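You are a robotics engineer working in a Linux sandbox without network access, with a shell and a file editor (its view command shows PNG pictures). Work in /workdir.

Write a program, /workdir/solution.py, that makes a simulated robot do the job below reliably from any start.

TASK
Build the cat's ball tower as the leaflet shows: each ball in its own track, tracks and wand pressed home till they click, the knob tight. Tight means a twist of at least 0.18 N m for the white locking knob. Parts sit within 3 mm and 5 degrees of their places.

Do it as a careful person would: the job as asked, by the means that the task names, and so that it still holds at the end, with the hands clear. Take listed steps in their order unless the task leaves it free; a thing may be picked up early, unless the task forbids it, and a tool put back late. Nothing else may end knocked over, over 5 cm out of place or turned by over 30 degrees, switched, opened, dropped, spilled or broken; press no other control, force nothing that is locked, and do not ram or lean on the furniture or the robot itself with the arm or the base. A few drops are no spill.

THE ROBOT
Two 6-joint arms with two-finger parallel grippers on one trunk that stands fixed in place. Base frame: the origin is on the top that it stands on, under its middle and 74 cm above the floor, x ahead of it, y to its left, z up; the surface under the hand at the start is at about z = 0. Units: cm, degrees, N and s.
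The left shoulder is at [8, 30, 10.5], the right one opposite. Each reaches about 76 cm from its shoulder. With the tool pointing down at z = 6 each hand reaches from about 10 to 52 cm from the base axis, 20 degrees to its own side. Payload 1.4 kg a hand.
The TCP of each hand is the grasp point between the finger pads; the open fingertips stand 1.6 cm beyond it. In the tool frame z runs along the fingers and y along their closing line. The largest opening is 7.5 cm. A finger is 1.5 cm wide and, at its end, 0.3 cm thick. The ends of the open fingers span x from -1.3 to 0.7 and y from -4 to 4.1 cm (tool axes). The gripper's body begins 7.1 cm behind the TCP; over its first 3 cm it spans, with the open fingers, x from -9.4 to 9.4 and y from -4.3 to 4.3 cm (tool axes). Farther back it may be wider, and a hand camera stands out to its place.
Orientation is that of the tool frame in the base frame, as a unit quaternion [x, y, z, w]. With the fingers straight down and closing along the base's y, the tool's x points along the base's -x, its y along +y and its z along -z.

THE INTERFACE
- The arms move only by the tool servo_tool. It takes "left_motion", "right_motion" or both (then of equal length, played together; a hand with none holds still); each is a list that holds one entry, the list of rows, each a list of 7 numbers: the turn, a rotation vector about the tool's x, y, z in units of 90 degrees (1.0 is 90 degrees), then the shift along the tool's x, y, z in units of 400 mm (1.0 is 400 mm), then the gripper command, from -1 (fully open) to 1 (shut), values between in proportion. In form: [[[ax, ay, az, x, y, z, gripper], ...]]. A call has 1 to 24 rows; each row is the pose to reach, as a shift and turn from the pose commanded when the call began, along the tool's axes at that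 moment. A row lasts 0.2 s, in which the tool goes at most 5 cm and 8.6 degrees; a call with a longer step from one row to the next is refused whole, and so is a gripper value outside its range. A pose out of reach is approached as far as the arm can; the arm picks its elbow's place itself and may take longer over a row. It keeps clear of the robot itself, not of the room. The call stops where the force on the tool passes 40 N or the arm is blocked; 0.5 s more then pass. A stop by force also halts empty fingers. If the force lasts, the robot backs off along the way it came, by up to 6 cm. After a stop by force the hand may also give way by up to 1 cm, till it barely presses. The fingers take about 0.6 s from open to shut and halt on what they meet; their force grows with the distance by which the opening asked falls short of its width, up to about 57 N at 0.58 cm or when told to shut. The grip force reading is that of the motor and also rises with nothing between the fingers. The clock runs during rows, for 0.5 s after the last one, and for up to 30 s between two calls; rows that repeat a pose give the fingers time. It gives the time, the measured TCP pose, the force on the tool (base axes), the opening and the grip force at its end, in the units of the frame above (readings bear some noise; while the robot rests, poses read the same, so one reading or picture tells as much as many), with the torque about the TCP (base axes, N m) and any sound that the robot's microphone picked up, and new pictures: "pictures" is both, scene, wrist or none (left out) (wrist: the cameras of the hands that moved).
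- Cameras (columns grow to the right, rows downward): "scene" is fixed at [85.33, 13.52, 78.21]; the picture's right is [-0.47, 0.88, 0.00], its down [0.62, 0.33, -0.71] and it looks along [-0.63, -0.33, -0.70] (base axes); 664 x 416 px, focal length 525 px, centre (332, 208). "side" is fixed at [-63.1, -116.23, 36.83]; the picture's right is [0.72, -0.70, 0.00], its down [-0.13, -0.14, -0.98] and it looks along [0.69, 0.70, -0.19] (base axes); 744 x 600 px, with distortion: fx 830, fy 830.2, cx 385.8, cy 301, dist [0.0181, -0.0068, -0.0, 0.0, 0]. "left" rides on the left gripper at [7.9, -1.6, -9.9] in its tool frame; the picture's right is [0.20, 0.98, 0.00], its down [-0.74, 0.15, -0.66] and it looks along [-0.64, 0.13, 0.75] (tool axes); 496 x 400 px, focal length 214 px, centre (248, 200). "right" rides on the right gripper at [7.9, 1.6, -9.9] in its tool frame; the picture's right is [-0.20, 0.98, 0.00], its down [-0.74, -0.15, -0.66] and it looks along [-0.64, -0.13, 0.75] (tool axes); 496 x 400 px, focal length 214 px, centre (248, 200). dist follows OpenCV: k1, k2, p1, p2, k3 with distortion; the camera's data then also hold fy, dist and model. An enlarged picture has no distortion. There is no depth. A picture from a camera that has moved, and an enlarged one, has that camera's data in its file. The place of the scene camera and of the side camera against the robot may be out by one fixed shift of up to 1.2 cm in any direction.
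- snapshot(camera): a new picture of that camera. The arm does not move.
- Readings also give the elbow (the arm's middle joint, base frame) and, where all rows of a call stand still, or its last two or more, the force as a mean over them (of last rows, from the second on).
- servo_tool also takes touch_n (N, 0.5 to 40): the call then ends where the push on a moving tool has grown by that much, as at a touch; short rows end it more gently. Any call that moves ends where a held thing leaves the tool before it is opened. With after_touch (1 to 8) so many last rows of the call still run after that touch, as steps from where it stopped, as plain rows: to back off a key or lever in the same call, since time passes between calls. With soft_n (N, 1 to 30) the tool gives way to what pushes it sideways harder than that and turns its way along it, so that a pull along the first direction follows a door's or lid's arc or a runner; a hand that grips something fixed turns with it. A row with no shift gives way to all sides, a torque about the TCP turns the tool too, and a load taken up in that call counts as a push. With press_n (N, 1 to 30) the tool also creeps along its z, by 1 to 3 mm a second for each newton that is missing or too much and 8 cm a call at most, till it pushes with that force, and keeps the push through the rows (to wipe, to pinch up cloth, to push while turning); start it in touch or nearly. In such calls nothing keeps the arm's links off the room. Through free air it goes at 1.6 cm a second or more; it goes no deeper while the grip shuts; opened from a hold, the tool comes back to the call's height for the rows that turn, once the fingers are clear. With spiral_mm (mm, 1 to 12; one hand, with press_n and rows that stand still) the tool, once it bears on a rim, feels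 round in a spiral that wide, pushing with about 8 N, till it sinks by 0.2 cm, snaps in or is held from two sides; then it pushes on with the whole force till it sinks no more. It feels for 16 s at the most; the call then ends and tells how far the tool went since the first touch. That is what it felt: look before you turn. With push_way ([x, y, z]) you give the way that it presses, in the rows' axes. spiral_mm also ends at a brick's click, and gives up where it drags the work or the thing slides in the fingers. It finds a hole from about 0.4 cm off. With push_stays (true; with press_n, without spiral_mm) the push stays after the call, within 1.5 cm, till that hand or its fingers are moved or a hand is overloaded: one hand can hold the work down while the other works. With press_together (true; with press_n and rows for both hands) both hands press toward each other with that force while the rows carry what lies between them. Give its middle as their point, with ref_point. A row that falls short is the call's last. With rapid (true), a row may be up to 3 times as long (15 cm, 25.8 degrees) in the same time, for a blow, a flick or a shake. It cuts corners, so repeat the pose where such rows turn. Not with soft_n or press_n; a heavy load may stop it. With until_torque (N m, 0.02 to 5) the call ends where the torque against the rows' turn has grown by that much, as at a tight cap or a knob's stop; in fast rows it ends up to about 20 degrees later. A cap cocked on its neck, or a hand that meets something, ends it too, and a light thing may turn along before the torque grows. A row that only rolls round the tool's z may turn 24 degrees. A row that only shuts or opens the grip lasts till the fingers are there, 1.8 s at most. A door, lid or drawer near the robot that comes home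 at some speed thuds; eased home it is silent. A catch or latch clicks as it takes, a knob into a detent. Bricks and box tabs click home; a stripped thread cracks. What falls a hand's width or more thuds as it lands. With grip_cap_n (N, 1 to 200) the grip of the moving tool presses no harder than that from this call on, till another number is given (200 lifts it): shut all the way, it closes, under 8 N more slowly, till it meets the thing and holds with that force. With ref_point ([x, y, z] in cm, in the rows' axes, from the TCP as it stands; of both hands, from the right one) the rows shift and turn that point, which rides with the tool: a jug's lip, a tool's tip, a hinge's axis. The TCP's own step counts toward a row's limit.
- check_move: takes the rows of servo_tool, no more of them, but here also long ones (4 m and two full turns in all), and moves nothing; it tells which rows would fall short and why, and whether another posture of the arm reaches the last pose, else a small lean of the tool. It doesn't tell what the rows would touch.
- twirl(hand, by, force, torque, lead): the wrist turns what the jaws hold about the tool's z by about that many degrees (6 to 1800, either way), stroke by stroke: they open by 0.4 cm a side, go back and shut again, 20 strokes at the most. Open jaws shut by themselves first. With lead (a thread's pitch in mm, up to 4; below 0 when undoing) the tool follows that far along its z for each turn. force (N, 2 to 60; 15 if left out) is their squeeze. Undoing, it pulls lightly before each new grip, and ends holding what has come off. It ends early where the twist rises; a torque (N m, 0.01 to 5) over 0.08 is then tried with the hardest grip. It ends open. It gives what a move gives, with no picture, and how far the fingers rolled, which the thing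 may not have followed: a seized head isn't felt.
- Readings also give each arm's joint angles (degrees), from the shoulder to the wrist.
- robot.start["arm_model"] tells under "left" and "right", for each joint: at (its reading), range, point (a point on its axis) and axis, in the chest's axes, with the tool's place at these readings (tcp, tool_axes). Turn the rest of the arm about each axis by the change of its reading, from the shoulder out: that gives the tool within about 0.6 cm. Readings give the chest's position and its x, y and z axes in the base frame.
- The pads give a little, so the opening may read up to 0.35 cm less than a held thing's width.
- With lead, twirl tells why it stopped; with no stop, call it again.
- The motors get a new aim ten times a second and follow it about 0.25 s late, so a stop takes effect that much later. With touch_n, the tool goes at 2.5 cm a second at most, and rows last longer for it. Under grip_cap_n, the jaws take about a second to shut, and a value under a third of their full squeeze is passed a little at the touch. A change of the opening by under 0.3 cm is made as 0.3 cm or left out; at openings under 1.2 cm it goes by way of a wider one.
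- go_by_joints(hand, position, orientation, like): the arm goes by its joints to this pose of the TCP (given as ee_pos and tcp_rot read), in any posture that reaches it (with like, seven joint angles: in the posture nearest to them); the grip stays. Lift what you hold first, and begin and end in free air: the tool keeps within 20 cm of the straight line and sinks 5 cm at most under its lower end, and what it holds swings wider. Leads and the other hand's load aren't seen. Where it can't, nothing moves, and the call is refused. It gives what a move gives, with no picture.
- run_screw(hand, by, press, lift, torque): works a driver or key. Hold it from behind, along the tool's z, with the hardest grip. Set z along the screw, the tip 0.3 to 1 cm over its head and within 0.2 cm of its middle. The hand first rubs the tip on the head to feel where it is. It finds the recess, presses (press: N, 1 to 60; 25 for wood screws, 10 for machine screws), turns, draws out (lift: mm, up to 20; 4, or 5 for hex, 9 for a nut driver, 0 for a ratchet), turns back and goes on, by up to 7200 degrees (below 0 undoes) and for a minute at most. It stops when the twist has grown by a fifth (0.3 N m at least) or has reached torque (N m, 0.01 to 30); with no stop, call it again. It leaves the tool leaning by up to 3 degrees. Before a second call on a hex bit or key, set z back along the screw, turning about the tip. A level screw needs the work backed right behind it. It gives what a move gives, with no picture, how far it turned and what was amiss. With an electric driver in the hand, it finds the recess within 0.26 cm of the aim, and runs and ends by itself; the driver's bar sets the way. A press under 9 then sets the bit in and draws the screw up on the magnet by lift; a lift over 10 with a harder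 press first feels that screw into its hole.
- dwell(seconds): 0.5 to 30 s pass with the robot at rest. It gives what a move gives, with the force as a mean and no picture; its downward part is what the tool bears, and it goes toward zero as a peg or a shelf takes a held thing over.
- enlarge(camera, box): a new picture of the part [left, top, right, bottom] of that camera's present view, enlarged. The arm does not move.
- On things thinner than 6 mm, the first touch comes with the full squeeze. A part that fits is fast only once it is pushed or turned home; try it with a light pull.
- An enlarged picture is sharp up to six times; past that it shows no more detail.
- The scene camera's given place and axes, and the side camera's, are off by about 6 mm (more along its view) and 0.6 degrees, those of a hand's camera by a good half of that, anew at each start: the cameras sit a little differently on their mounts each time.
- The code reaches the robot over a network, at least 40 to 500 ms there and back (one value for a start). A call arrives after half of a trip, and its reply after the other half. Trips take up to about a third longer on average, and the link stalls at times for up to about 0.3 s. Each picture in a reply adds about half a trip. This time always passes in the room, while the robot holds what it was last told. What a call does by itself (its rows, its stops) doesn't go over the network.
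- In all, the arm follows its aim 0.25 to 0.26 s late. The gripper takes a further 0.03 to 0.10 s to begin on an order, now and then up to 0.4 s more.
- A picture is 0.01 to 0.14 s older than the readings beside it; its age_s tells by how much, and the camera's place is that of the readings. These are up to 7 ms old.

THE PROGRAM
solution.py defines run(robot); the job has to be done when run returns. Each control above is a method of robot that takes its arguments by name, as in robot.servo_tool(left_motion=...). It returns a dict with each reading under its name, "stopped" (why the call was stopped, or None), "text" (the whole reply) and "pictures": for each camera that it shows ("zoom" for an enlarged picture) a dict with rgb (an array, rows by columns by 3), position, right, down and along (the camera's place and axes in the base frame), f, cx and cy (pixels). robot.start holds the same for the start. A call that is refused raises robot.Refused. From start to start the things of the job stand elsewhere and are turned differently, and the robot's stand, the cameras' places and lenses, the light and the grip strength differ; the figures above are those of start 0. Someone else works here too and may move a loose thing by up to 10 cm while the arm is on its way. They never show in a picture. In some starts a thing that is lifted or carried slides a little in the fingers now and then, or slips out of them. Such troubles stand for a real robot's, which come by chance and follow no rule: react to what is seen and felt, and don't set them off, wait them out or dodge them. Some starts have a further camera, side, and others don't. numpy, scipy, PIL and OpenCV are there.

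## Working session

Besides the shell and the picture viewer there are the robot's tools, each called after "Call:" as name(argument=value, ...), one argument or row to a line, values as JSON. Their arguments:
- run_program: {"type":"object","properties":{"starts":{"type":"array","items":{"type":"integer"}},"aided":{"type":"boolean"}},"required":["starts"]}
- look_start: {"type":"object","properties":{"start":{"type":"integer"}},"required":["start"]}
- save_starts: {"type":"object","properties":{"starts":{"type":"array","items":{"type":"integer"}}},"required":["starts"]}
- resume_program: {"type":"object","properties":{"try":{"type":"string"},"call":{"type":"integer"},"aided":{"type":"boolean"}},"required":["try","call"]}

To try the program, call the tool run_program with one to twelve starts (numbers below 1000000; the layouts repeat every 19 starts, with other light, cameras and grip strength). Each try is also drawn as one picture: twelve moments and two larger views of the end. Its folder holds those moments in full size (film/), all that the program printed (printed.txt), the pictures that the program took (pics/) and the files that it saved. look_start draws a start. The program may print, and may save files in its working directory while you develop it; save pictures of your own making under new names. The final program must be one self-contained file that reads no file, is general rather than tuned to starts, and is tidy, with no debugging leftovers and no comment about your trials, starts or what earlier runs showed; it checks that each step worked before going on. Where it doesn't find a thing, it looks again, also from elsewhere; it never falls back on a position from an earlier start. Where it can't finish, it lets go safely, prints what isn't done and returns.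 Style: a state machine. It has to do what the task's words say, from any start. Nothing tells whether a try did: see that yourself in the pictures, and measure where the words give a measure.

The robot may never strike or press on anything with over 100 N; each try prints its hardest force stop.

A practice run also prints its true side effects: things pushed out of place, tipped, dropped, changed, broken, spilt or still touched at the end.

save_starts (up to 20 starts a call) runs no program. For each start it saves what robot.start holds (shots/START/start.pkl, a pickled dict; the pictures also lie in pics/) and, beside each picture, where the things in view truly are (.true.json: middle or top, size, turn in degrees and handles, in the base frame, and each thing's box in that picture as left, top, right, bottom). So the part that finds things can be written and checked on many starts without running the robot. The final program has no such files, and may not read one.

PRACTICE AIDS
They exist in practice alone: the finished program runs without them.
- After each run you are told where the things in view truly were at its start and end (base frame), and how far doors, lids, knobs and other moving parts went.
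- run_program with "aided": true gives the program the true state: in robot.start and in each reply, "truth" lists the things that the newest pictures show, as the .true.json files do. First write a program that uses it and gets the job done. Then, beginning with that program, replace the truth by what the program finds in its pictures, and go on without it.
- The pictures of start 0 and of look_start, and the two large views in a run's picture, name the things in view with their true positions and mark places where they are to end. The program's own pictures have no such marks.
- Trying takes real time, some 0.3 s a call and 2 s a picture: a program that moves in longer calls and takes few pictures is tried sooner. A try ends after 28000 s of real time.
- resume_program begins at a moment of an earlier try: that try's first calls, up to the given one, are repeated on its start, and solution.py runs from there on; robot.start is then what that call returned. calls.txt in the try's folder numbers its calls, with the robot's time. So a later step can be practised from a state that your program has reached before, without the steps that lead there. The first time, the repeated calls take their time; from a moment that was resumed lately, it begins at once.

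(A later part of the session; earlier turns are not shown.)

```bash
cd /workdir/dev; cat p5_job.py
```

```text
# ---------------------------------------------------------------- the parts

# pad: the point in the tool frame that takes the part's axis at 'height'. width: what the fingers meet there.
# level: the height of the part's underside in the finished tower. lean: how far the hand may lean, in degrees.
# drop: how far it sinks once it has found its seat. push: the force that it takes. state: the state that fastens it.
Part = namedtuple("Part", "pad height width squeeze level lean drop push state")
PARTS = {
    "yellow ball": Part((-0.15, 0, 0.8), 1.75, 3.5, 30, 0.7, 36, 0.0, 0, "lay_ball"),
    "teal track": Part((-0.2, 0, 0.4), 3.2, 4.2, 60, 4.9, 30, 0.3, 26, "press_home"),
    "pink ball": Part((-0.15, 0, 0.8), 1.75, 3.5, 30, 5.3, 36, 0.0, 0, "lay_ball"),
    "orange track": Part((-0.2, 0, 0.4), 3.2, 4.2, 60, 9.5, 30, 0.3, 26, "press_home"),
    "green ball": Part((-0.15, 0, 0.8), 1.75, 3.5, 30, 9.9, 36, 0.0, 0, "lay_ball"),
    "cover": Part((-0.1, 0, 1.0), 1.45, 3.6, 40, 14.1, 36, 0.4, 0, "lay_cover"),
    "knob": Part((-0.15, 0, 0.6), 1.9, 3.4, 60, 15.9, 40, 0.16, 12, "start_knob"),
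    "wand": Part((-0.25, 0, 0.4), 7.8, 2.4, 60, 17.4, 55, 0.5, 20, "press_home"),
}
CHANNELS = {"yellow ball": 6.8, "pink ball": 5.6, "green ball": 4.4}
TABLE = ((8.0, 44.5), (-74.0, 66.0))
TRAY_FLOOR = 0.4
LOOSE_TOP = 9.8
LEVEL = (0.8, 0.12, 0.25 * DEG)
ASKEW = (1.3, 1.2, 4.5 * DEG)
TIGHT = 0.18
TWIST_MARGIN = 0.15

HAND_POINTS = np.array([(x, side * y, z) for side in (-1, 1) for x, y, z in (
    (0.6, 3.0, 1.5), (-0.6, 3.0, 1.3), (0.6, 4.2, -1.5), (-3.0, 3.3, -1.5), (0.7, 5.4, -5.0), (-5.0, 3.5, -4.0), (-9.0, 4.3, -7.0),
    (1.5, 4.3, -7.1), (-3.5, 0.0, -7.1), (1.5, 0.0, -7.1), (5.5, 2.5, -8.0), (9.4, 3.5, -7.5), (9.4, 0.0, -7.5), (10.0, 2.5, -12.0))])


class Trouble(Exception):
    """A step did not work. It names the state that deals with it."""

    def __init__(self, reason, state):
        super().__init__(reason)
        self.state = state


def stack(names):
    """The shapes of the foot and of these parts on it, but for the balls."""
    return SHAPES["foot"] + [shape.raised(PARTS[name].level) for name in names if name not in CHANNELS for shape in SHAPES[name]]


def cage(shapes, frame, margin=0.0):
    """Points round the shapes at their top and bottom."""
    angles = np.arange(16) * np.pi / 8
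    rings = []
    for shape in shapes:
        tiers = [(shape.radius, shape.bottom), (shape.radius, shape.top)] if isinstance(shape, Ball) else shape.profile
        rings += [ring_points(radius + margin, height + k * margin / 2, angles) for radius, height in tiers for k in (-1, 1)]
    return carry(frame, np.vstack(rings))


def collides(points, shapes, place, margin):
    radius, height = np.hypot(*(points[:, :2] - place[:2]).T), points[:, 2] - place[2]
    tiers = np.vstack([[(shape.radius, shape.top)] if isinstance(shape, Ball) else shape.profile for shape in shapes])
    return bool(((radius[:, None] < tiers[:, 0] + margin) & (height[:, None] < tiers[:, 1] + min(margin, 1.2))).any())


# ---------------------------------------------------------------- the job

class Job:
    def __init__(self, robot):
        self.robot = robot
        self.arms = {hand: Arm(robot, hand) for hand in HANDS}
        self.arm = self.arms["right"]
        self.places, self.hints, self.built = {}, {}, []
        self.name = self.held = self.origin = self.fastened = None
        self.lean = self.twist = self.nearer = 0.0
        self.aim, self.tried, self.barred, self.torques, self.setbacks = np.zeros(3), [], [], [], 0

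    def run(self):
        state = "survey"
        while state != "done":
            state = self.step(state)

    def step(self, state):
        try:
            return getattr(self, state)()
        except (Trouble, self.robot.Refused) as trouble:
            print(f"{state}: {trouble}")
            self.setbacks += 1
            if state == "give_up":
                return "done"
            return getattr(trouble, "state", "let_go") if self.setbacks <= 14 else "give_up"

    # -- the scene

    def shapes(self, name):
        """A thing's shapes; the foot carries all that is built on it."""
        return stack(self.built) if name == "foot" else SHAPES[name]

    def top(self, name):
        return max(shape.top for shape in self.shapes(name))

    def floor(self, name):
        return {"foot": 0.0, "wand": TRAY_FLOOR + 0.3}.get(name, TRAY_FLOOR)

    def missing(self):
        in_hand = [self.name] if self.held is not None else []
        return [name for name in ("foot", *PARTS) if name not in (*self.places, *self.built, *in_hand)]

    def lose(self, name):
        self.hints[name] = [self.places.pop(name)]
        return Trouble(f"the {name} is not where it was", "search")

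    def doubt_places(self):
        """After a knock or a fall any thing may have moved, so each is to be found again."""
        self.hints.update({name: [place] for name, place in self.places.items()})
        self.places.clear()

    def lies_home(self, place):
        """Whether the part, seen at that place, is in its channel or on its seat."""
        offset = place - self.places["foot"] - PARTS[self.name].level * UP
        return abs(np.hypot(*offset[:2]) - CHANNELS.get(self.name, 0.0)) < 1.2 and abs(offset[2]) < 0.9

    def look(self, arm, points=None):
        """A picture in which what the hand holds counts as hiding the rest."""
        picture = arm.look(points)
        if self.held is not None and arm is self.arm:
            self.hide_part(picture, picture.tool @ self.held, 0.4)
        return picture

    def hide_part(self, picture, frame, margin):
        picture.hide(picture.shape_mask(SHAPES[self.name], frame), margin * picture.scale(frame[:3, 3]))

    def seek(self, picture, name, near=None, within=0.0):
        """Scores and rough places for the thing, from its colour alone, best first: on the table, or near a place."""
        area, floor = (TABLE, self.floor(name)) if near is None else ([(middle - within, middle + within) for middle in near[:2]], near[2])
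        shapes = self.shapes(name)
        marks = [shape for shape in shapes if shape.radius > 5][-2:] or shapes[-1:]
        return sorted((found for mark in marks for found in search(picture, mark, floor, area)), key=lambda found: -found[0])

    def seek_on_tower(self, picture):
        return self.seek(picture, self.name, self.places["foot"] + PARTS[self.name].level * UP, CHANNELS.get(self.name, 0.0) + 2)

    def measure(self, arm, picture, name, rough, spread=None, tiers=(0, 3)):
        """The thing's place from the edges of some of its tiers, or None. Large things also show the arm its errors."""
        shapes, riders = self.shapes(name)[slice(*tiers)], self.shapes(name)[tiers[1]:]
        large = shapes[0].radius > 5
        fit = Fit(picture, shapes, pose(None, rough), spread or ((1.0, 0.7, 2 * DEG) if large else (1.0, 0.3, 0.3 * DEG)), riders)
        least = 0.43 if not large else 0.29 if name == "foot" else 0.37
        if fit.support < least or fit.colour < np.interp(fit.support, (0.5, 0.8), (0.55, 0.3)) or fit.doubt > 0.25:
            return None
        seen = inverse(picture.camera) @ fit.frame
        if large and spread is None and fit.tilt_doubt < 0.45 * DEG and fit.support > 0.42:
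            arm.learn(fit, self.floor(name), name == "foot")
        height = self.top(name) if name == "foot" else PARTS[name].height
        return carry(picture.camera @ seen, height * UP) - height * UP

    def measure_tower(self, arm, picture, rough, spread=None):
        """The foot's place, or None. Once the knob is on, the cover and the knob stand for the tower."""
        if "knob" not in self.built:
            return self.measure(arm, picture, "foot", rough, spread)
        by_cover = self.measure(arm, picture, "foot", rough, None, (3, 4))
        by_knob = self.measure(arm, picture, "foot", rough if by_cover is None else by_cover, None, (4, 5))
        return by_cover if by_knob is None else by_knob

    def sight(self, arm, name, guess):
        """The thing's place from an enlarged picture of where it is thought to be, or None."""
        picture = self.look(arm, cage(self.shapes(name), pose(None, guess), 1.5))
        score, rough = self.seek(picture, name, guess, 2.0)[0]
        trials = [(rough, None), (guess, None), (rough, ASKEW)] if score > 0.3 and name != "knob" else [(guess, None)]
        for start, spread in trials:
            place = self.measure_tower(arm, picture, start, spread) if name == "foot" else self.measure(arm, picture, name, start, spread)
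            if place is not None:
                return place
        return None

    def compare(self, frame):
        """Measures the part, thought to be at that pose, and the tower. Gives the part's true pose and the fit's support."""
        arm, name, foot = self.arm, self.name, self.places["foot"]
        tower, part = self.shapes("foot"), cage(SHAPES[name], frame, 0.8)
        marks = tower[3:] if name == "wand" else tower[max(len(tower) - 2, 0):]
        picture = arm.look(np.vstack([part, cage(marks, pose(None, foot), 0.6)]))
        close = arm.look(part) if name == "knob" else picture
        fit = self.fit_part(close, frame)
        seen = inverse(close.tool) @ fit.frame
        self.hide_part(picture, fit.frame, 0.2)
        for spread in (LEVEL, None) if "track" in name else (None,):
            place = self.measure_tower(arm, picture, foot, spread)
            if place is not None:
                self.places["foot"] = place
                return picture.tool @ seen, fit.support
        raise self.lose("foot")

    def fit_part(self, picture, frame):
        """The part's fit near that pose. Where that is poor, a held part may have swung between the pads."""
        fits, pads = [], picture.tool @ pose(None, PARTS[self.name].pad)
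        swings = self.held is not None and self.name not in CHANNELS
        for angle in np.radians([0, 6, -6, 13, -13, 21, -21] if swings else [0]):
            guess = pads @ pose(about(1, angle)) @ inverse(pads) @ frame
            fits.append(Fit(picture, SHAPES[self.name], guess, (0.4, 0.4, 0.1 * DEG if self.name in CHANNELS else 2 * DEG)))
            if fits[-1].support > (0.48 if SHAPES[self.name][0].radius > 5 else 0.6):
                break
        return max(fits, key=lambda fit: fit.support)

    def inspect(self):
        """Measures the held part and the tower. Gives the part's offset from its seat."""
        self.check_hold()
        frame, support = self.compare(self.arm.frame @ self.held)
        if support > (0.45 if self.name in CHANNELS else 0.25):
            self.held = inverse(self.arm.frame) @ shifted(frame, self.nearer * self.sight_line(frame))
        elif self.name not in CHANNELS:
            raise Trouble(f"the {self.name} is not seen in the fingers", "let_go")
        return carry(self.arm.frame, self.held[:3, 3]) - self.seat(self.arm, self.name)

    def sight_line(self, frame):
        return unit((self.arm.frame @ self.arm.mount)[:3, 3] - frame[:3, 3])

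    def holding(self):
        return -0.55 < self.arm.gap - PARTS[self.name].width < 0.25

    def check_hold(self):
        if not self.holding():
            raise Trouble(f"the {self.name} is not in the fingers", "let_go")

    # -- getting about

    def envelope(self, arm, frame):
        points = HAND_POINTS
        if self.held is not None and arm is self.arm:
            points = np.vstack([points, cage(SHAPES[self.name], self.held)[::2], self.held[:3, 3]])
        return carry(frame, points)

    def obstructed(self, points, margin, spare=()):
        return any(collides(points, self.shapes(name), place, margin) for name, place in self.places.items() if name not in spare)

    def over_tower(self, points):
        """Whether the points clear the tower, even if it has been pushed a good way or bears the missing part."""
        tower = stack(self.built + [name for name in self.missing() if name == self.name])
        if "foot" in self.places:
            return not collides(points, tower, self.places["foot"], 8.0)
        return points[:, 2].min() > tower[-1].top + 1.2

    def travel(self, arm, goal, **options):
        """Up, over everything, and down to the goal."""
        start = arm.frame
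        if np.linalg.norm(start[:2, 3] - goal[:2, 3]) < 2.5 and angle_between(start[:3, 2], goal[:3, 2]) < 12 * DEG:
            return arm.go(goal, 1.5, **options)
        for height in max(start[2, 3], goal[2, 3]) + np.arange(0, 30, 1.5):
            tops = [arm.leaned(shifted(frame, (height - frame[2, 3]) * UP)) for frame in (start, goal)]
            across = arm.line(*tops, 2.5)
            swept = np.vstack([self.envelope(arm, frame) for frame in [tops[0], *across]])
            if swept[:, 2].min() > LOOSE_TOP + 0.8 and self.over_tower(swept):
                across = [arm.leaned(frame) for frame in across]
                return arm.follow(arm.line(start, tops[0], 1.8) + across + arm.line(tops[1], goal, 1.8), **options)
        raise Trouble("there is no clear way for the hand", "give_up")

    def lookout(self, arm, position, twist=0.0):
        """A pose to look from, over that position and clear of all things."""
        frame = arm.link.aimed(np.r_[position[:2], 16.5], 4 * DEG, twist)
        while not (self.envelope(arm, frame)[:, 2].min() > LOOSE_TOP + 0.8 and self.over_tower(self.envelope(arm, frame))):
            frame = shifted(frame, UP)
        return arm.leaned(frame)

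    def vantage(self, place):
        """The hand and the lookout that have the best view of a place; a free hand sees more."""
        options = []
        for arm in self.arms.values():
            for twist in np.radians([0, 45, -45, 90, -90]):
                for back in (2, 7, 13, 20, 28):
                    position = place - ring_points(back, 0.0, arm.link.heading(place) + twist)
                    if 13 < arm.link.radius(position) < 44 and position[0] < TABLE[0][1] - 4:
                        facing = arm.link.heading(place) + twist - arm.link.heading(position)
                        frame = self.lookout(arm, position, facing)
                        ray = carry(inverse(frame @ arm.mount), place)
                        cost = angle_between(ray, (0, -0.35, 1)) / DEG + np.linalg.norm(ray) + abs(facing) / DEG / 12
                        if arm.ease(frame) > 0:
                            options.append((cost + 15 * (self.held is not None and arm is self.arm), len(options), arm, frame))
        return min(options)[2:] if options else None

    def park(self, arm):
        goal = self.lookout(arm, arm.link.point((70 if arm.hand == "left" else -70) * DEG, 25, 0))
        if np.linalg.norm(arm.frame[:3, 3] - goal[:3, 3]) > 4:
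            self.travel(arm, goal)

    def make_room(self, arm):
        for other in self.arms.values():
            if other is not arm:
                self.park(other)

    # -- planning

    def hold_pose(self, arm, name, place, lean, twist=0.0):
        """The tool's pose when it holds the part upright with its underside at that place."""
< truncated lines 289-340 >
... hand can hold the knob on its stud."""
        limits = []
        for sign in (-1, 1):
            twist = 0.0
            while twist < 52 * DEG and all(
                    arm.ease(self.hold_pose(arm, "knob", self.seat(arm, "knob") + lift * UP, lean, sign * (twist + 5 * DEG))) > 2
                    for lift in (0.0, 1.5)):
                twist += 5 * DEG
            limits.append(sign * twist)
        return limits

    # -- states: finding things

    def survey(self):
        """Both hands look over the table from five sides, and learn their errors from the large parts."""
        sightings = {}
        for arm in self.arms.values():
            sign, pictures = (1 if arm.hand == "left" else -1), []
            for heading in sign * np.radians([-56, -28, 0, 28, 56]):
                self.travel(arm, self.lookout(arm, arm.link.point(heading, 21, 0)))
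                pictures.append(self.robot.snapshot(camera=arm.hand)["pictures"][arm.hand])
            arm.find_mount([Picture(data) for data in (*pictures, self.robot.start["pictures"][arm.hand])])
            self.park(arm)
            pictures = [arm.picture(data) for data in pictures]
            for name in sorted(self.missing(), key=lambda name: -SHAPES[name][0].radius):
                for picture in pictures:
                    arm.locate(picture)
                    score, rough = self.seek(picture, name)[0]
                    distance = np.linalg.norm(rough - picture.camera[:3, 3])
                    if score > 0.35 and distance < 55:
                        place = None if name == "knob" else self.measure(arm, picture, name, rough)
                        sightings.setdefault(name, []).append((place is not None, score - distance / 100, tuple(rough if place is None else place)))
        for name, found in sightings.items():
            found.sort(reverse=True)
            self.hints[name] = [np.array(place) for _, _, place in found[:4]]
            if found[0][0]:
                self.places[name] = self.hints[name][0]
        return "search"

    def places_to_search(self):
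        """Where things were last seen, then where the scene camera suspects them, then all over the table."""
        for name in self.missing():
            yield from (hint for hint in self.hints.get(name, []) if name in self.missing())
        if self.missing():
            picture = Picture(self.robot.snapshot(camera="scene")["pictures"]["scene"])
            for name in self.missing():
                yield from (hint for score, hint in self.seek(picture, name) if score > 0.3 and name in self.missing())
        for x, order in ((17, 1), (35, -1)):
            yield from (np.array([x, y, 0.0]) for y in np.arange(-66, 67, 14.5)[::order] if self.missing())

    def search(self):
        for arm, frame in filter(None, map(self.vantage, self.places_to_search())):
            self.make_room(arm)
            self.travel(arm, frame)
            picture = self.look(arm)
            for name in self.missing():
                on_tower = self.seek_on_tower(picture)[:1] if name == self.name and "foot" in self.places else []
                for score, rough in on_tower + self.seek(picture, name):
                    if name not in self.places and score > 0.33 and np.linalg.norm(rough - picture.camera[:3, 3]) < 45:
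                        place = self.sight(arm, name, rough)
                        if place is not None:
                            self.places[name] = place
        for name in {"foot", self.name} & set(self.missing()):
            raise Trouble(f"the {name} can't be found", "give_up")
        return "choose" if self.held is None else "carry_over"

    # -- states: fetching a part

    def choose(self):
        self.name = next((name for name in PARTS if name not in self.built), None)
        if self.name is None:
            return "finish"
        if {"foot", self.name} & set(self.missing()):
            return "search"
        if not self.lies_home(self.places[self.name]):
            self.fastened = None
        elif self.name in CHANNELS or self.fastened == self.name and (self.name != "knob" or self.knob_tight()):
            del self.places[self.name]
            self.built.append(self.name)
            return "choose"
        plan = self.plan(self.name)
        if plan is None:
            raise Trouble(f"no hand can bring the {self.name} to the tower", "give_up")
        hand, self.lean, self.twist = plan
        self.arm, self.aim = self.arms[hand], np.zeros(3)
        self.make_room(self.arm)
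        return "approach"

    def approach(self):
        """Comes down over the part in stages, looking at each."""
        arm, name = self.arm, self.name
        opening = min(PARTS[name].width + 2.6, WIDE_OPEN)
        clear = self.approach_height(name)
        for lift, tolerance in ((clear + 3, 3.5), (clear, 0.8), (0.0, 0.6)):
            last = self.places[name]
            goal = shifted(self.hold_pose(arm, name, last, self.lean, self.twist), lift * UP)
            if lift > clear:
                self.travel(arm, arm.leaned(goal), opening=opening)
            elif not arm.settle(goal, 0.8, 0.2):
                self.barred.append((name, goal[:3, 1]))
                arm.rise(clear + 3 - lift)
                self.doubt_places()
                raise Trouble(f"something is in the way to the {name}", "search")
            place = self.sight(arm, name, last)
            if place is None:
                arm.rise(clear + 3 - lift)
                raise self.lose(name)
            self.places[name] = place
            if np.linalg.norm(place[:2] - last[:2]) > tolerance:
                arm.rise(clear + 3 - lift)
                raise Trouble(f"the {name} has moved", "choose")
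        return "grasp"

    def grasp(self):
        arm, name = self.arm, self.name
        self.origin, self.nearer, self.tried = self.places.pop(name), 0.0, []
        self.take(self.origin)
        if self.fastened == name:
            return "regrip_knob"
        arm.go(shifted(arm.frame, 2.5 * UP), 0.7)
        self.check_hold()
        self.twist = self.sweep(arm, self.lean)[1] if name == "knob" else 0.0
        return "carry_over"

    def take(self, place):
        """Shuts the fingers on the part, which stands between them at that place."""
        arm, part = self.arm, PARTS[self.name]
        goal = self.hold_pose(arm, self.name, place, self.lean, self.twist)
        if np.linalg.norm(goal[:3, 3] - arm.frame[:3, 3]) > 0.15:
            arm.settle(goal, 0.5, 0.15)
        self.held = inverse(arm.frame) @ pose(None, place)
        self.held[1, 3] -= carry(self.held, part.height * UP)[1]
        arm.grip(0.0, 6, grip_cap_n=part.squeeze)
        if not self.holding():
            self.barred.append((self.name, goal[:3, 1]))
            raise Trouble(f"the fingers have missed the {self.name}", "let_go")

    def carry_over(self):
        arm = self.arm
        self.make_room(arm)
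        self.travel(arm, arm.leaned(self.over_seat(self.top("foot") + 2.0 - PARTS[self.name].level)))
        if np.hypot(*self.inspect()[:2]) > 2.5:
            raise Trouble(f"the {self.name} is not yet over its seat", "carry_over")
        return "align"

    def align(self):
        entry, self.aim = self.entry_height(self.name), self.likely_seat()
        for lift in (1.0, 0.45, 0.35, 0.35):
            self.arm.settle(self.over_seat(entry + lift), 0.5, 0.12)
            if np.hypot(*(self.inspect() - self.aim)[:2]) < (0.3 if self.name in CHANNELS else 0.18) and lift < 1:
                break
        return "lay_ball" if self.name in CHANNELS else "insert"

    # -- states: putting it in

    def lower(self, lift, pace):
        self.arm.go(self.over_seat(lift), pace, touching=True)
        self.check_hold()

    def retry(self, reason):
        """Lifts the part off the tower again."""
        self.arm.settle(self.over_seat(self.entry_height(self.name) + 0.8), 0.4, 0.3)
        return Trouble(reason, "align")

    def lay_ball(self):
        self.lower(0.4, 0.5)
        return "release"

    def likely_seat(self):
        """Where the seat most likely is, from where it is seen: each spot that was tried in vain counts against it."""
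        spots = np.mgrid[-0.39:0.4:0.03, -0.39:0.4:0.03, 0:1].reshape(3, -1).T
        chance = np.exp(-0.5 * (spots ** 2).sum(1) / 0.1 ** 2)
        for spot in self.tried:
            chance *= 1 - 0.6 * np.exp(-0.5 * ((spots - spot)[:, :2] ** 2).sum(1) / 0.07 ** 2)
        return spots[chance.argmax()]

    def insert(self):
        """Sets the part down lightly, again and again, till it drops into its seat."""
        arm, part, entry = self.arm, PARTS[self.name], self.entry_height(self.name)
        arm.heard.clear()
        for _ in range(16):
            self.lower(entry - part.drop - 0.35, 0.15)
            offset = self.inspect()
            frame = arm.frame @ self.held
            ray = self.sight_line(frame)
            if offset[2] - self.nearer * ray[2] < entry - part.drop and np.hypot(*offset[:2]) < 0.9:
                self.tried.append(offset)
                self.aim = np.clip(offset, -0.15, 0.15) * [1, 1, 0]
                return part.state
            if self.name == "wand":
                # Its tip rests on the knob. That tells what a picture of so thin a thing tells badly: its distance.
                step = np.clip(self.nearer + 0.8 * (entry - offset[2]) / ray[2], -0.2, 0.5) - self.nearer
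                self.nearer, offset = self.nearer + step, offset + step * ray
                self.held = inverse(arm.frame) @ shifted(frame, step * ray)
            self.tried.append(offset)
            self.aim = self.likely_seat()
            arm.settle(self.over_seat(entry + 0.35), 0.3, 0.1)
        raise self.retry(f"the {self.name} does not find its seat")

    def press_home(self):
        self.lower(-0.1, 0.15)
        if not self.arm.heard:
            self.arm.bear_down(PARTS[self.name].push + 10)
        if not any("snap" in sound or "click" in sound for sound in self.arm.heard):
            raise self.retry(f"the {self.name} did not click")
        return "release"

    def lay_cover(self):
        self.lower(-0.15, 0.25)
        if self.inspect()[2] > 0.3:
            raise self.retry("the cover does not lie on the track")
        self.arm.relax()
        return "release"

    def start_knob(self):
        self.torques = []
        self.stroke()
        offset = self.inspect()
        if offset[2] > 0.84 or np.hypot(*offset[:2]) > 0.3:
            raise self.retry("the knob has not taken the thread")
        self.note_fastened()
        return "regrip_knob"

    def knob_twist(self):
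        """The twist that the knob has stood: the torque over that of free turning, in the mean of the last two readings."""
        return np.mean(self.torques[-2:]) - np.median(self.torques) if len(self.torques) > 3 else 0.0

    def knob_tight(self):
        return self.knob_twist() >= TIGHT + TWIST_MARGIN

    def stroke(self):
        """Turns the knob clockwise as far as the hand can, or till it is tight, and holds the tower down meanwhile."""
        arm = self.arm
        frames = arm.orbit(carry(arm.frame, self.held[:3, 3]), self.sweep(arm, self.lean)[0] - self.twist, 3.5 * DEG)
        while frames and not self.knob_tight():
            count = 1 if self.knob_twist() > TIGHT / 3 else 3
            arm.follow(frames[:count], touching=True, force=9 + 20 * np.clip(self.knob_twist(), 0, 0.3))
            del frames[:count]
            self.torques.append(arm.moment[2])
        arm.relax()

    def regrip_knob(self):
        arm = self.arm
        height = carry(arm.frame, self.held[:3, 3])[2]
        self.open_hand(1.5)
        self.lean = next((lean for lean in np.radians(range(16, 41, 2)) if np.ptp(self.sweep(arm, lean)) > 95 * DEG), self.lean)
        self.twist = self.sweep(arm, self.lean)[1]
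        place = np.r_[self.places["foot"][:2], height]
        arm.go(self.hold_pose(arm, "knob", place, self.lean, self.twist), 3.0)
        frame, support = self.compare(pose(None, place))
        if support < 0.25 or np.linalg.norm(frame[:2, 3] - self.places["foot"][:2]) > 0.4:
            raise Trouble("the knob is not on its stud", "let_go")
        self.take(frame[:3, 3])
        return "screw_knob"

    def screw_knob(self):
        self.stroke()
        if self.knob_tight():
            print(f"The knob is tight: it stood {self.knob_twist():.2f} N m.")
            return "release"
        if len(self.torques) > 400:
            raise Trouble("the knob does not get tight", "give_up")
        return "regrip_knob"

    def note_fastened(self):
        self.fastened, self.hints[self.name] = self.name, [self.seat(self.arm, self.name)]

    def open_hand(self, play):
        self.held = None
        self.arm.grip(PARTS[self.name].width + play)

    def release(self):
        self.note_fastened()
        self.open_hand(0.8 if self.name in CHANNELS else 1.5)
        self.arm.rise(self.approach_height(self.name) + 1 if self.name in CHANNELS else 2.0)
        return "verify"

    def in_place(self):
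        arm, name, foot = self.arm, self.name, self.places["foot"]
        if name in CHANNELS:
            score, place = self.seek_on_tower(self.look(arm, cage(self.shapes("foot")[-1:], pose(None, foot), 1.0)))[0]
            return score > 0.35 and self.lies_home(place)
        frame, support = self.compare(pose(None, self.seat(arm, name)))
        misfit, ray = frame[:3, 3] - self.seat(arm, name), self.sight_line(frame)
        misfit -= 0.6 * (misfit @ ray) * ray
        return support > 0.25 and np.linalg.norm(misfit) < 0.35 and angle_between(frame[:3, 2], UP) < 4 * DEG

    def verify(self):
        if not self.in_place():
            raise Trouble(f"the {self.name} is not seen in its place", "search")
        self.built.append(self.name)
        return "choose"

    # -- states: ending

    def let_go(self):
        """Sets down what the hand still holds, and goes clear."""
        arm = self.arm
        if self.held is not None:
            if not self.holding():
                self.doubt_places()
            elif self.fastened != self.name:
                self.travel(arm, arm.leaned(self.upright_at(self.origin + 3 * UP)))
                arm.go(self.upright_at(self.origin - 0.5 * UP), 0.3, touch_n=6)
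            self.hints[self.name] = [carry(arm.frame, self.held[:3, 3]) * [1, 1, 0], self.origin]
            self.open_hand(1.5)
        arm.rise(4.0)
        return "choose"

    def finish(self):
        for arm in self.arms.values():
            self.park(arm)
        print("The ball tower is built.")
        return "done"

    def give_up(self):
        print("Not done:", ", ".join(name for name in PARTS if name not in self.built))
        self.let_go()
        for arm in self.arms.values():
            self.park(arm)
        return "done"


def run(robot):
    Job(robot).run()
```

```bash
cd /workdir/dev; sed -n 285,345p p5_job.py; cat feas2.py; cat mk.sh
```

```text
    # -- planning

    def hold_pose(self, arm, name, place, lean, twist=0.0):
        """The tool's pose when it holds the part upright with its underside at that place."""
        part = PARTS[name]
        return arm.link.aimed(place + part.height * UP, lean, twist) @ pose(None, -np.array(part.pad))

    def seat(self, arm, name):
        """Where the part's underside is to end. A ball goes to the near side of its channel if there is room for the hand."""
        foot = self.places["foot"]
        side = np.pi if arm.link.radius(foot) > 27 else 0.0
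        return foot + PARTS[name].level * UP + ring_points(CHANNELS.get(name, 0.0), 0.0, arm.link.heading(foot) + side)

    def upright_at(self, place):
        """The tool's pose that holds the part upright at that place, as it now sits in the fingers."""
        rotation = self.hold_pose(self.arm, self.name, place, self.lean, self.twist)[:3, :3]
        if self.name not in CHANNELS:
            rotation = swing(rotation @ self.held[:3, 2], UP) @ rotation
        return pose(rotation, place - rotation @ self.held[:3, 3])

    def over_seat(self, lift):
        return self.upright_at(self.seat(self.arm, self.name) + self.aim + lift * UP)

    def approach_height(self, name):
        """How far over its grip the hand is clear of the part."""
        return self.top(name) - PARTS[name].height + 2.2

    def entry_height(self, name):
        """How far over its seat the part first touches the tower."""
        return 1.2 if name in CHANNELS else self.top("foot") - PARTS[name].level

    def plan(self, name):
        """Hand, lean and twist that suit both the place where the part lies and its seat."""
        options = []
        for arm in self.arms.values():
            for lean in np.arange(0, PARTS[name].lean + 1, 2) * DEG:
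                seated = self.hold_pose(arm, name, self.seat(arm, name), lean)
                q = arm.solve(seated)
                pushed = arm.true_pose(q + arm.spring(q, PARTS[name].push))
                ease = min(arm.ease(seated), arm.ease(pushed) + 1, arm.ease(shifted(seated, (self.entry_height(name) + 1.0) * UP)))
                for twist in np.radians([0, 25, -25, 50, -50, 80, -80]) if ease > -3 else []:
                    grasp = self.hold_pose(arm, name, self.places[name], lean, twist)
                    points = carry(grasp, HAND_POINTS)
                    crowding = sum(self.obstructed(points, margin, [name]) for margin in (0.6, 0.0, -0.5))
                    if points[:, 2][HAND_POINTS[:, 2] < -5].min() > 2.2 and crowding < 3:
                        both = min(ease, arm.ease(grasp), arm.ease(shifted(grasp, self.approach_height(name) * UP)))
                        far = arm.link.radius(self.places[name]) + arm.link.radius(self.places["foot"])
                        failures = sum(abs(line @ grasp[:3, 1]) > 0.8 for part, line in self.barred if part == name)
                        merit = min(both, 6.0) * 3 - (lean + abs(twist) / 2) / DEG / 4 - far / 8 - 15 * (crowding + 2 * failures)
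                        options.append((merit, arm.hand, lean, twist))
                        if both > 0 and not crowding + failures:
                            break
        return max(options)[1:] if options else None

    def sweep(self, arm, lean):
        """The least and the most twist with which the hand can hold the knob on its stud."""
        limits = []
        for sign in (-1, 1):
            twist = 0.0
            while twist < 52 * DEG and all(
                    arm.ease(self.hold_pose(arm, "knob", self.seat(arm, "knob") + lift * UP, lean, sign * (twist + 5 * DEG))) > 2
import pickle,json,glob
exec(''.join(open(f).read() for f in ('p1_base.py','p3_vision.py','p4_arm.py','p5_job.py')))
np.set_printoptions(precision=1,suppress=True,linewidth=200)
class Rb:
    def __init__(s,n): s.start=pickle.load(open(f'../shots/{n}/start.pkl','rb'))
def truth(n):
    T={}
    for f in glob.glob(f'../shots/{n}/pics/*.true.json'):
        d=json.load(open(f))
        for t in (d if isinstance(d,list) else d.get('things',d.get('truth'))): T[t['name']]=t
    return T
NAMES={'foot':'purple track foot','yellow ball':'yellow track ball','pink ball':'pink track ball','green ball':'green track ball','cover':'blue track cover','teal track':'teal track','orange track':'orange track','knob':'white locking knob','wand':'red teaser wand'}
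def job(n):
    J=Job(Rb(n)); T=truth(n)
    for k,v in NAMES.items():
        if v in T: J.places[k]=np.r_[T[v]['centre'][:2],J.floor(k)]
    return J
K=np.array([80,80,80,10,10,10.])
if __name__=='__main__':
  for n in range(19):
    J=job(n)
    for arm in J.arms.values():
        r=arm.link.radius(J.places['foot'])
        if r>56: continue
        out=[]
        for lean in range(20,75,5):
            P=J.hold_pose(arm,'wand',J.seat(arm,'wand'),lean*DEG); q=arm.solve(P)
            if min(arm.ease(P),arm.ease(shifted(P,2*UP)))<0: out.append('  .   ');continue
            Fm=0
            for F in range(2,42,2):
                c=q+arm.link.jacobian(q)[2]*-F/100/K
                if arm.ease(arm.link.forward(c))<-1.5: break
                Fm=F
            g='wand' in J.places and arm.ease(J.hold_pose(arm,'wand',J.places['wand'],lean*DEG))>0
            out.append('%d:%2d%s'%(lean,Fm,'g' if g else ' '))
        print('%2d %-5s r %.0f rw %.0f'%(n,arm.hand,r,arm.link.radius(J.places['wand']) if 'wand' in J.places else -1),' '.join(out))
  print(arm.link.low/DEG,arm.link.high/DEG,arm.link.drop,arm.link.tool,arm.link.upper,arm.link.fore,arm.link.shoulder_up,arm.link.shoulder_out)
cd /workdir/dev; cat p1_base.py p3_vision.py p4_arm.py p5_job.py xlog.py xdebug.py > ../solution.py
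if [ -n "$2" ]; then python -c "
import pickle,base64
print('RESUME=',base64.b64encode(pickle.load(open('../runs/$2/check.pkl','rb'))[$3]));print('RESUME_N=$3')" >> ../solution.py; else echo "RESUME=None" >> ../solution.py; fi
cat $1 >> ../solution.py; python -m py_compile ../solution.py
```

```bash
cd /workdir/dev; cat p4_arm.py
```

```text
# ---------------------------------------------------------------- one arm

STIFFNESS = np.array([80.0, 80.0, 80.0, 10.0, 10.0, 10.0])  # N m for a radian between a joint and its command
FIRST_DOUBT = np.diag(np.r_[np.radians([1, 1, 1, 1.5, 1.5, 1, 1, 1, 1, 1, 0.5, 0.5, 0.3, 0.3]), 0.3] ** 2)


class Arm:
    """One hand and its camera. Poses given to it and by it are true ones, as far as it has learnt its errors."""

    def __init__(self, robot, hand):
        self.robot, self.hand = robot, hand
        self.link = Linkage(robot.start["arm_model"][hand], np.array(robot.start["chest position"]))
        self.lag, self.surplus = np.zeros(6), np.zeros(6)
        self.errors, self.doubt = np.zeros(15), FIRST_DOUBT
        self.opening, self.heard = WIDE_OPEN, []
        self.note(robot.start)
        self.lens = Picture(robot.start["pictures"][hand])
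        self.given_mount = self.mount = inverse(self.frame) @ self.lens.camera

    # -- what the arm knows of itself

    def note(self, reply):
        def value(name):
            return reply[f"{self.hand}_{name}"]
        self.joints = self.link.solve(pose(Rotation.from_quat(value("tcp_rot")).as_matrix(), value("ee_pos")))
        self.gap, self.force, self.moment = value("finger_gap"), np.array(value("ft_force")), np.array(value("moment"))
        if reply.get("heard"):
            self.heard.append(str(reply["heard"]))
        return reply

    def error_model(self, q):
        """Shift and turn of the tool for each error: joint offsets, sag, a tilted base, and a local rest."""
        slopes, frame = self.link.jacobian(q), self.link.forward(q)
        reach = frame[:3, 3] - np.r_[self.link.base, 0.0]
        base = np.array([np.r_[np.cross(axis, reach), axis] for axis in np.eye(3)[:2]]).T
        local = np.zeros((6, 3))
        local[3:, :2], local[2, 2] = about(2, q[0])[:, :2], 1
        return np.hstack([slopes, slopes[:, 1:5] * self.link.levers(q)[1:5] / 25, base, local])

    def true_pose(self, q):
        frame, error = self.link.forward(q), self.error_model(q) @ self.errors
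        return pose(turn(error[3:]) @ frame[:3, :3], frame[:3, 3] + error[:3])

    @property
    def frame(self):
        return self.true_pose(self.joints)

    def solve(self, frame):
        q = self.link.solve(frame)
        for _ in range(2):
            error = self.error_model(q) @ self.errors
            q = self.link.solve(pose(turn(-error[3:]) @ frame[:3, :3], frame[:3, 3] - error[:3]))
        return q

    def learn(self, fit, floor, sure):
        """Learns from a thing that stands level on a known floor; a distant one counts for less.

        Where it doesn't look so, the thing lies askew. If it is sure to be level, the arm has learnt wrongly so far.
        """
        picture, frame, blur = fit.picture, fit.frame, max(fit.tilt_doubt / DEG - 0.12, 0.0)
        model = self.error_model(picture.joints)
        rise = model[2] + np.cross(model[3:].T, frame[:3, 3] - picture.tool[:3, 3])[:, 2]
        slopes = np.vstack([rise, np.cross(model[3:].T, frame[:3, 2]).T[:2]])
        misfit = np.array([floor - frame[2, 3], -frame[0, 2], -frame[1, 2]])
        doubt = self.doubt + np.diag(np.r_[np.zeros(12), 0.2 * DEG, 0.2 * DEG, 0.06] ** 2)
        noise = np.diag(np.r_[(0.08 if sure else 0.2) + 1.3 * blur, np.full(2, 0.25 + 4 * blur) * DEG] ** 2)
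        if misfit @ np.linalg.solve(slopes @ doubt @ slopes.T + noise, misfit) > 30:
            if not sure or blur > 0.05:
                return
            doubt = doubt + FIRST_DOUBT
        gain = doubt @ slopes.T @ np.linalg.inv(slopes @ doubt @ slopes.T + noise)
        self.errors, self.doubt = self.errors + gain @ misfit, doubt - gain @ slopes @ doubt
        self.locate(picture)

    # -- looking

    def locate(self, picture):
        picture.tool = self.true_pose(picture.joints)
        picture.camera = picture.tool @ self.mount

    def picture(self, data):
        picture = Picture(data)
        picture.joints = self.link.solve(picture.camera @ inverse(self.given_mount))
        self.locate(picture)
        picture.hide(picture.mask(hand_lumps(self.gap), picture.tool), 2 + picture.f / 120)
        return picture

    def look(self, points=None):
        """A picture of the whole view, or an enlarged one of the part that holds the points."""
        if points is None:
            return self.picture(self.robot.snapshot(camera=self.hand)["pictures"][self.hand])
        self.lens.camera = self.frame @ self.mount
        pixels, size = self.lens.project(points), np.array(self.lens.hidden.shape[::-1])
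        low, high = np.clip(pixels.min(0), 0, size), np.clip(pixels.max(0), 0, size)
        half = size * np.clip(((high - low) / size).max(), 0.25, 1) / 2
        middle = np.clip((low + high) / 2, half, size - half)
        box = [int(v) for v in (*(middle - half), *(middle + half))]
        return self.picture(self.robot.enlarge(camera=self.hand, box=box)["pictures"]["zoom"])

    def find_mount(self, pictures):
        """Finds the camera's true place from the open fingers, which stand out in the mean of several pictures."""
        self.lens.blend(pictures)
        self.lens.camera = self.given_mount
        self.mount = shifted(self.given_mount, camera_offset(self.lens, self.gap))

    # -- moving

    def send(self, commands, opening, **options):
        """Plays joint commands, the first of which is in force now. Long steps are split."""
        frames = [self.link.forward(commands[0])]
        for first, second in zip(commands, commands[1:]):
            step = inverse(frames[-1]) @ self.link.forward(second)
            count = 1 + int(max(np.linalg.norm(step[:3, 3]) / 4.5, np.linalg.norm(turn_of(step[:3, :3])) / (7.5 * DEG)))
            frames += [self.link.forward(q) for q in np.linspace(first, second, count + 1)[1:]]
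        self.opening = opening
        for begin in range(0, len(frames) - 1, 24):
            steps = [inverse(frames[begin]) @ frame for frame in frames[begin + 1:begin + 25]]
            rows = [[float(v) for v in (*turn_of(step[:3, :3]) / (90 * DEG), *step[:3, 3] / 40, 1 - 2 * opening / WIDE_OPEN)]
                    for step in steps]
            reply = self.note(self.robot.servo_tool(**{f"{self.hand}_motion": [rows]}, **options))
            if reply["stopped"]:
                break
        self.lag = np.zeros(6) if reply["stopped"] else commands[-1] - self.joints
        return reply

    def follow(self, frames, opening=None, touching=False, force=0.0, **options):
        """Goes through the poses. A joint trails its command by a dead band, so the command leads by as much.

        In free air, a joint that has moved rests at the edge of its band, however far it may seem to trail.
        A tool that is touching something may also bear down on it with a force.
        """
        anchor, commands, moved = self.joints, [self.joints + self.lag], np.zeros(6, bool)
        lead = np.clip((self.lag - self.spring(anchor, force)) / self.link.dead_band(anchor), -1, 1)
        for frame in frames:
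            change = self.solve(frame) - anchor
            moves = np.abs(change) > np.where(change * lead > 0, 0.02, 0.12) * DEG
            anchor, lead, moved = anchor + moves * change, np.where(moves, np.sign(change), lead), moved | moves
            commands.append(anchor + lead * self.link.dead_band(anchor) + self.spring(anchor, force))
        reply = self.send(commands + commands[-1:] * 2, self.opening if opening is None else opening, **options)
        if not touching and not reply["stopped"]:
            band = self.link.dead_band(anchor)
            usual = np.where(moved, lead * band, np.clip(self.lag, -band, band))
            self.lag, self.surplus = usual, self.surplus + self.lag - usual
        return reply

    def line(self, start, goal, pace):
        """Poses from one to the other, round the arm's base, a pace (cm) apart."""
        ends = []
        for frame in (start, goal):
            heading = self.link.heading(frame[:3, 3])
            ends += [np.array([heading, self.link.radius(frame[:3, 3]), frame[2, 3]]), about(2, -heading) @ frame[:3, :3]]
        first, first_attitude, last, last_attitude = ends
        change, twist = last - first, turn_of(first_attitude.T @ last_attitude)
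        length = max(np.linalg.norm(change * [max(first[1], last[1]), 1, 1]), 25 * np.linalg.norm(twist))
        frames = []
        for share in np.linspace(0, 1, 2 + int(length / pace))[1:]:
            heading, radius, height = first + share * change
            frames.append(pose(about(2, heading) @ first_attitude @ turn(share * twist), self.link.point(heading, radius, height)))
        return frames

    def go(self, goal, pace=2.0, **options):
        return self.follow(self.line(self.frame, goal, pace), **options)

    def settle(self, goal, pace, within):
        """Goes to the goal and makes up what is missing. Tells whether the way was free; if not, it stops pushing."""
        self.surplus = np.zeros(6)
        for attempt in range(3):
            start, reply = self.frame, self.go(goal, pace)
            way, miss = (np.linalg.norm(self.frame[:3, 3] - frame[:3, 3]) for frame in (start, goal))
            if reply["stopped"] or miss < within:
                return not reply["stopped"]
            if attempt and miss > within + 0.5 and way < miss / 2 and "out of reach" not in reply["text"]:
                self.lag = self.lag + self.surplus
                self.relax()
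                return False
        return True

    def grip(self, opening, rows=4, **options):
        return self.send([self.joints + self.lag] * (rows + 1), opening, **options)

    def spring(self, q, force):
        """How far the commands must lead the joints for the tool to push straight down with that force."""
        return -force * self.link.jacobian(q)[2] / 100 / STIFFNESS

    def bear_down(self, most):
        """Pushes straight down, harder and harder till a sound is heard, and takes the push off again."""
        start, correction = self.frame, np.zeros(6)
        for force in np.arange(3, most + 1, 3):
            q = self.solve(shifted(start, (self.frame[2, 3] - start[2, 3]) * UP))
            correction += 0.6 * (q - self.joints)
            reply = self.ramp(q + correction + self.spring(q, force), 3)
            if self.heard or reply["stopped"] or np.linalg.norm(self.frame[:2, 3] - start[:2, 3]) > 1.2:
                break
        self.relax()

    def relax(self):
        self.ramp(self.joints, 6)

    def ramp(self, command, rows):
        return self.send([*np.linspace(self.joints + self.lag, command, rows + 1), command], self.opening)

    def orbit(self, centre, angle, step):
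        """Poses that turn the hand about the vertical through the centre."""
        start = shifted(self.frame, -centre)
        return [shifted(pose(about(2, part)) @ start, centre) for part in np.linspace(0, angle, 2 + int(abs(angle) / step))[1:]]

    def rise(self, height):
        self.settle(self.leaned(shifted(self.frame, height * UP)), 1.0, 0.8)

    # -- what it can reach

    def ease(self, frame):
        """How easily the arm takes a pose, in degrees: below zero it can't, or its camera comes too near its shoulder."""
        q = self.solve(frame)
        shoulder, elbow = self.link.chain(q)[0][:2]
        room = np.inf
        for point in carry(frame, [self.given_mount[:3, 3], (0, 0, 0)]):
            along = np.clip(np.dot(point - shoulder, unit(elbow - shoulder)), -self.link.shoulder_up, self.link.upper)
            nearest = shoulder + along * (unit(elbow - shoulder) if along > 0 else UP)
            room = min(room, np.linalg.norm(point - nearest) - 8.5)
        return min(self.link.slack(q) / DEG - 1.5, 3 * room)

    def leaned(self, frame):
        """The pose, leaning out as much more as the arm needs to take it; unchanged if that doesn't help."""
        across = about(2, self.link.heading(frame[:3, 3]))[:, 1]
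        for lean in np.arange(0, 60, 3) * DEG:
            trial = pose(turn(-lean * across) @ frame[:3, :3], frame[:3, 3])
            if self.ease(trial) > 0.5:
                return trial
        return frame
```

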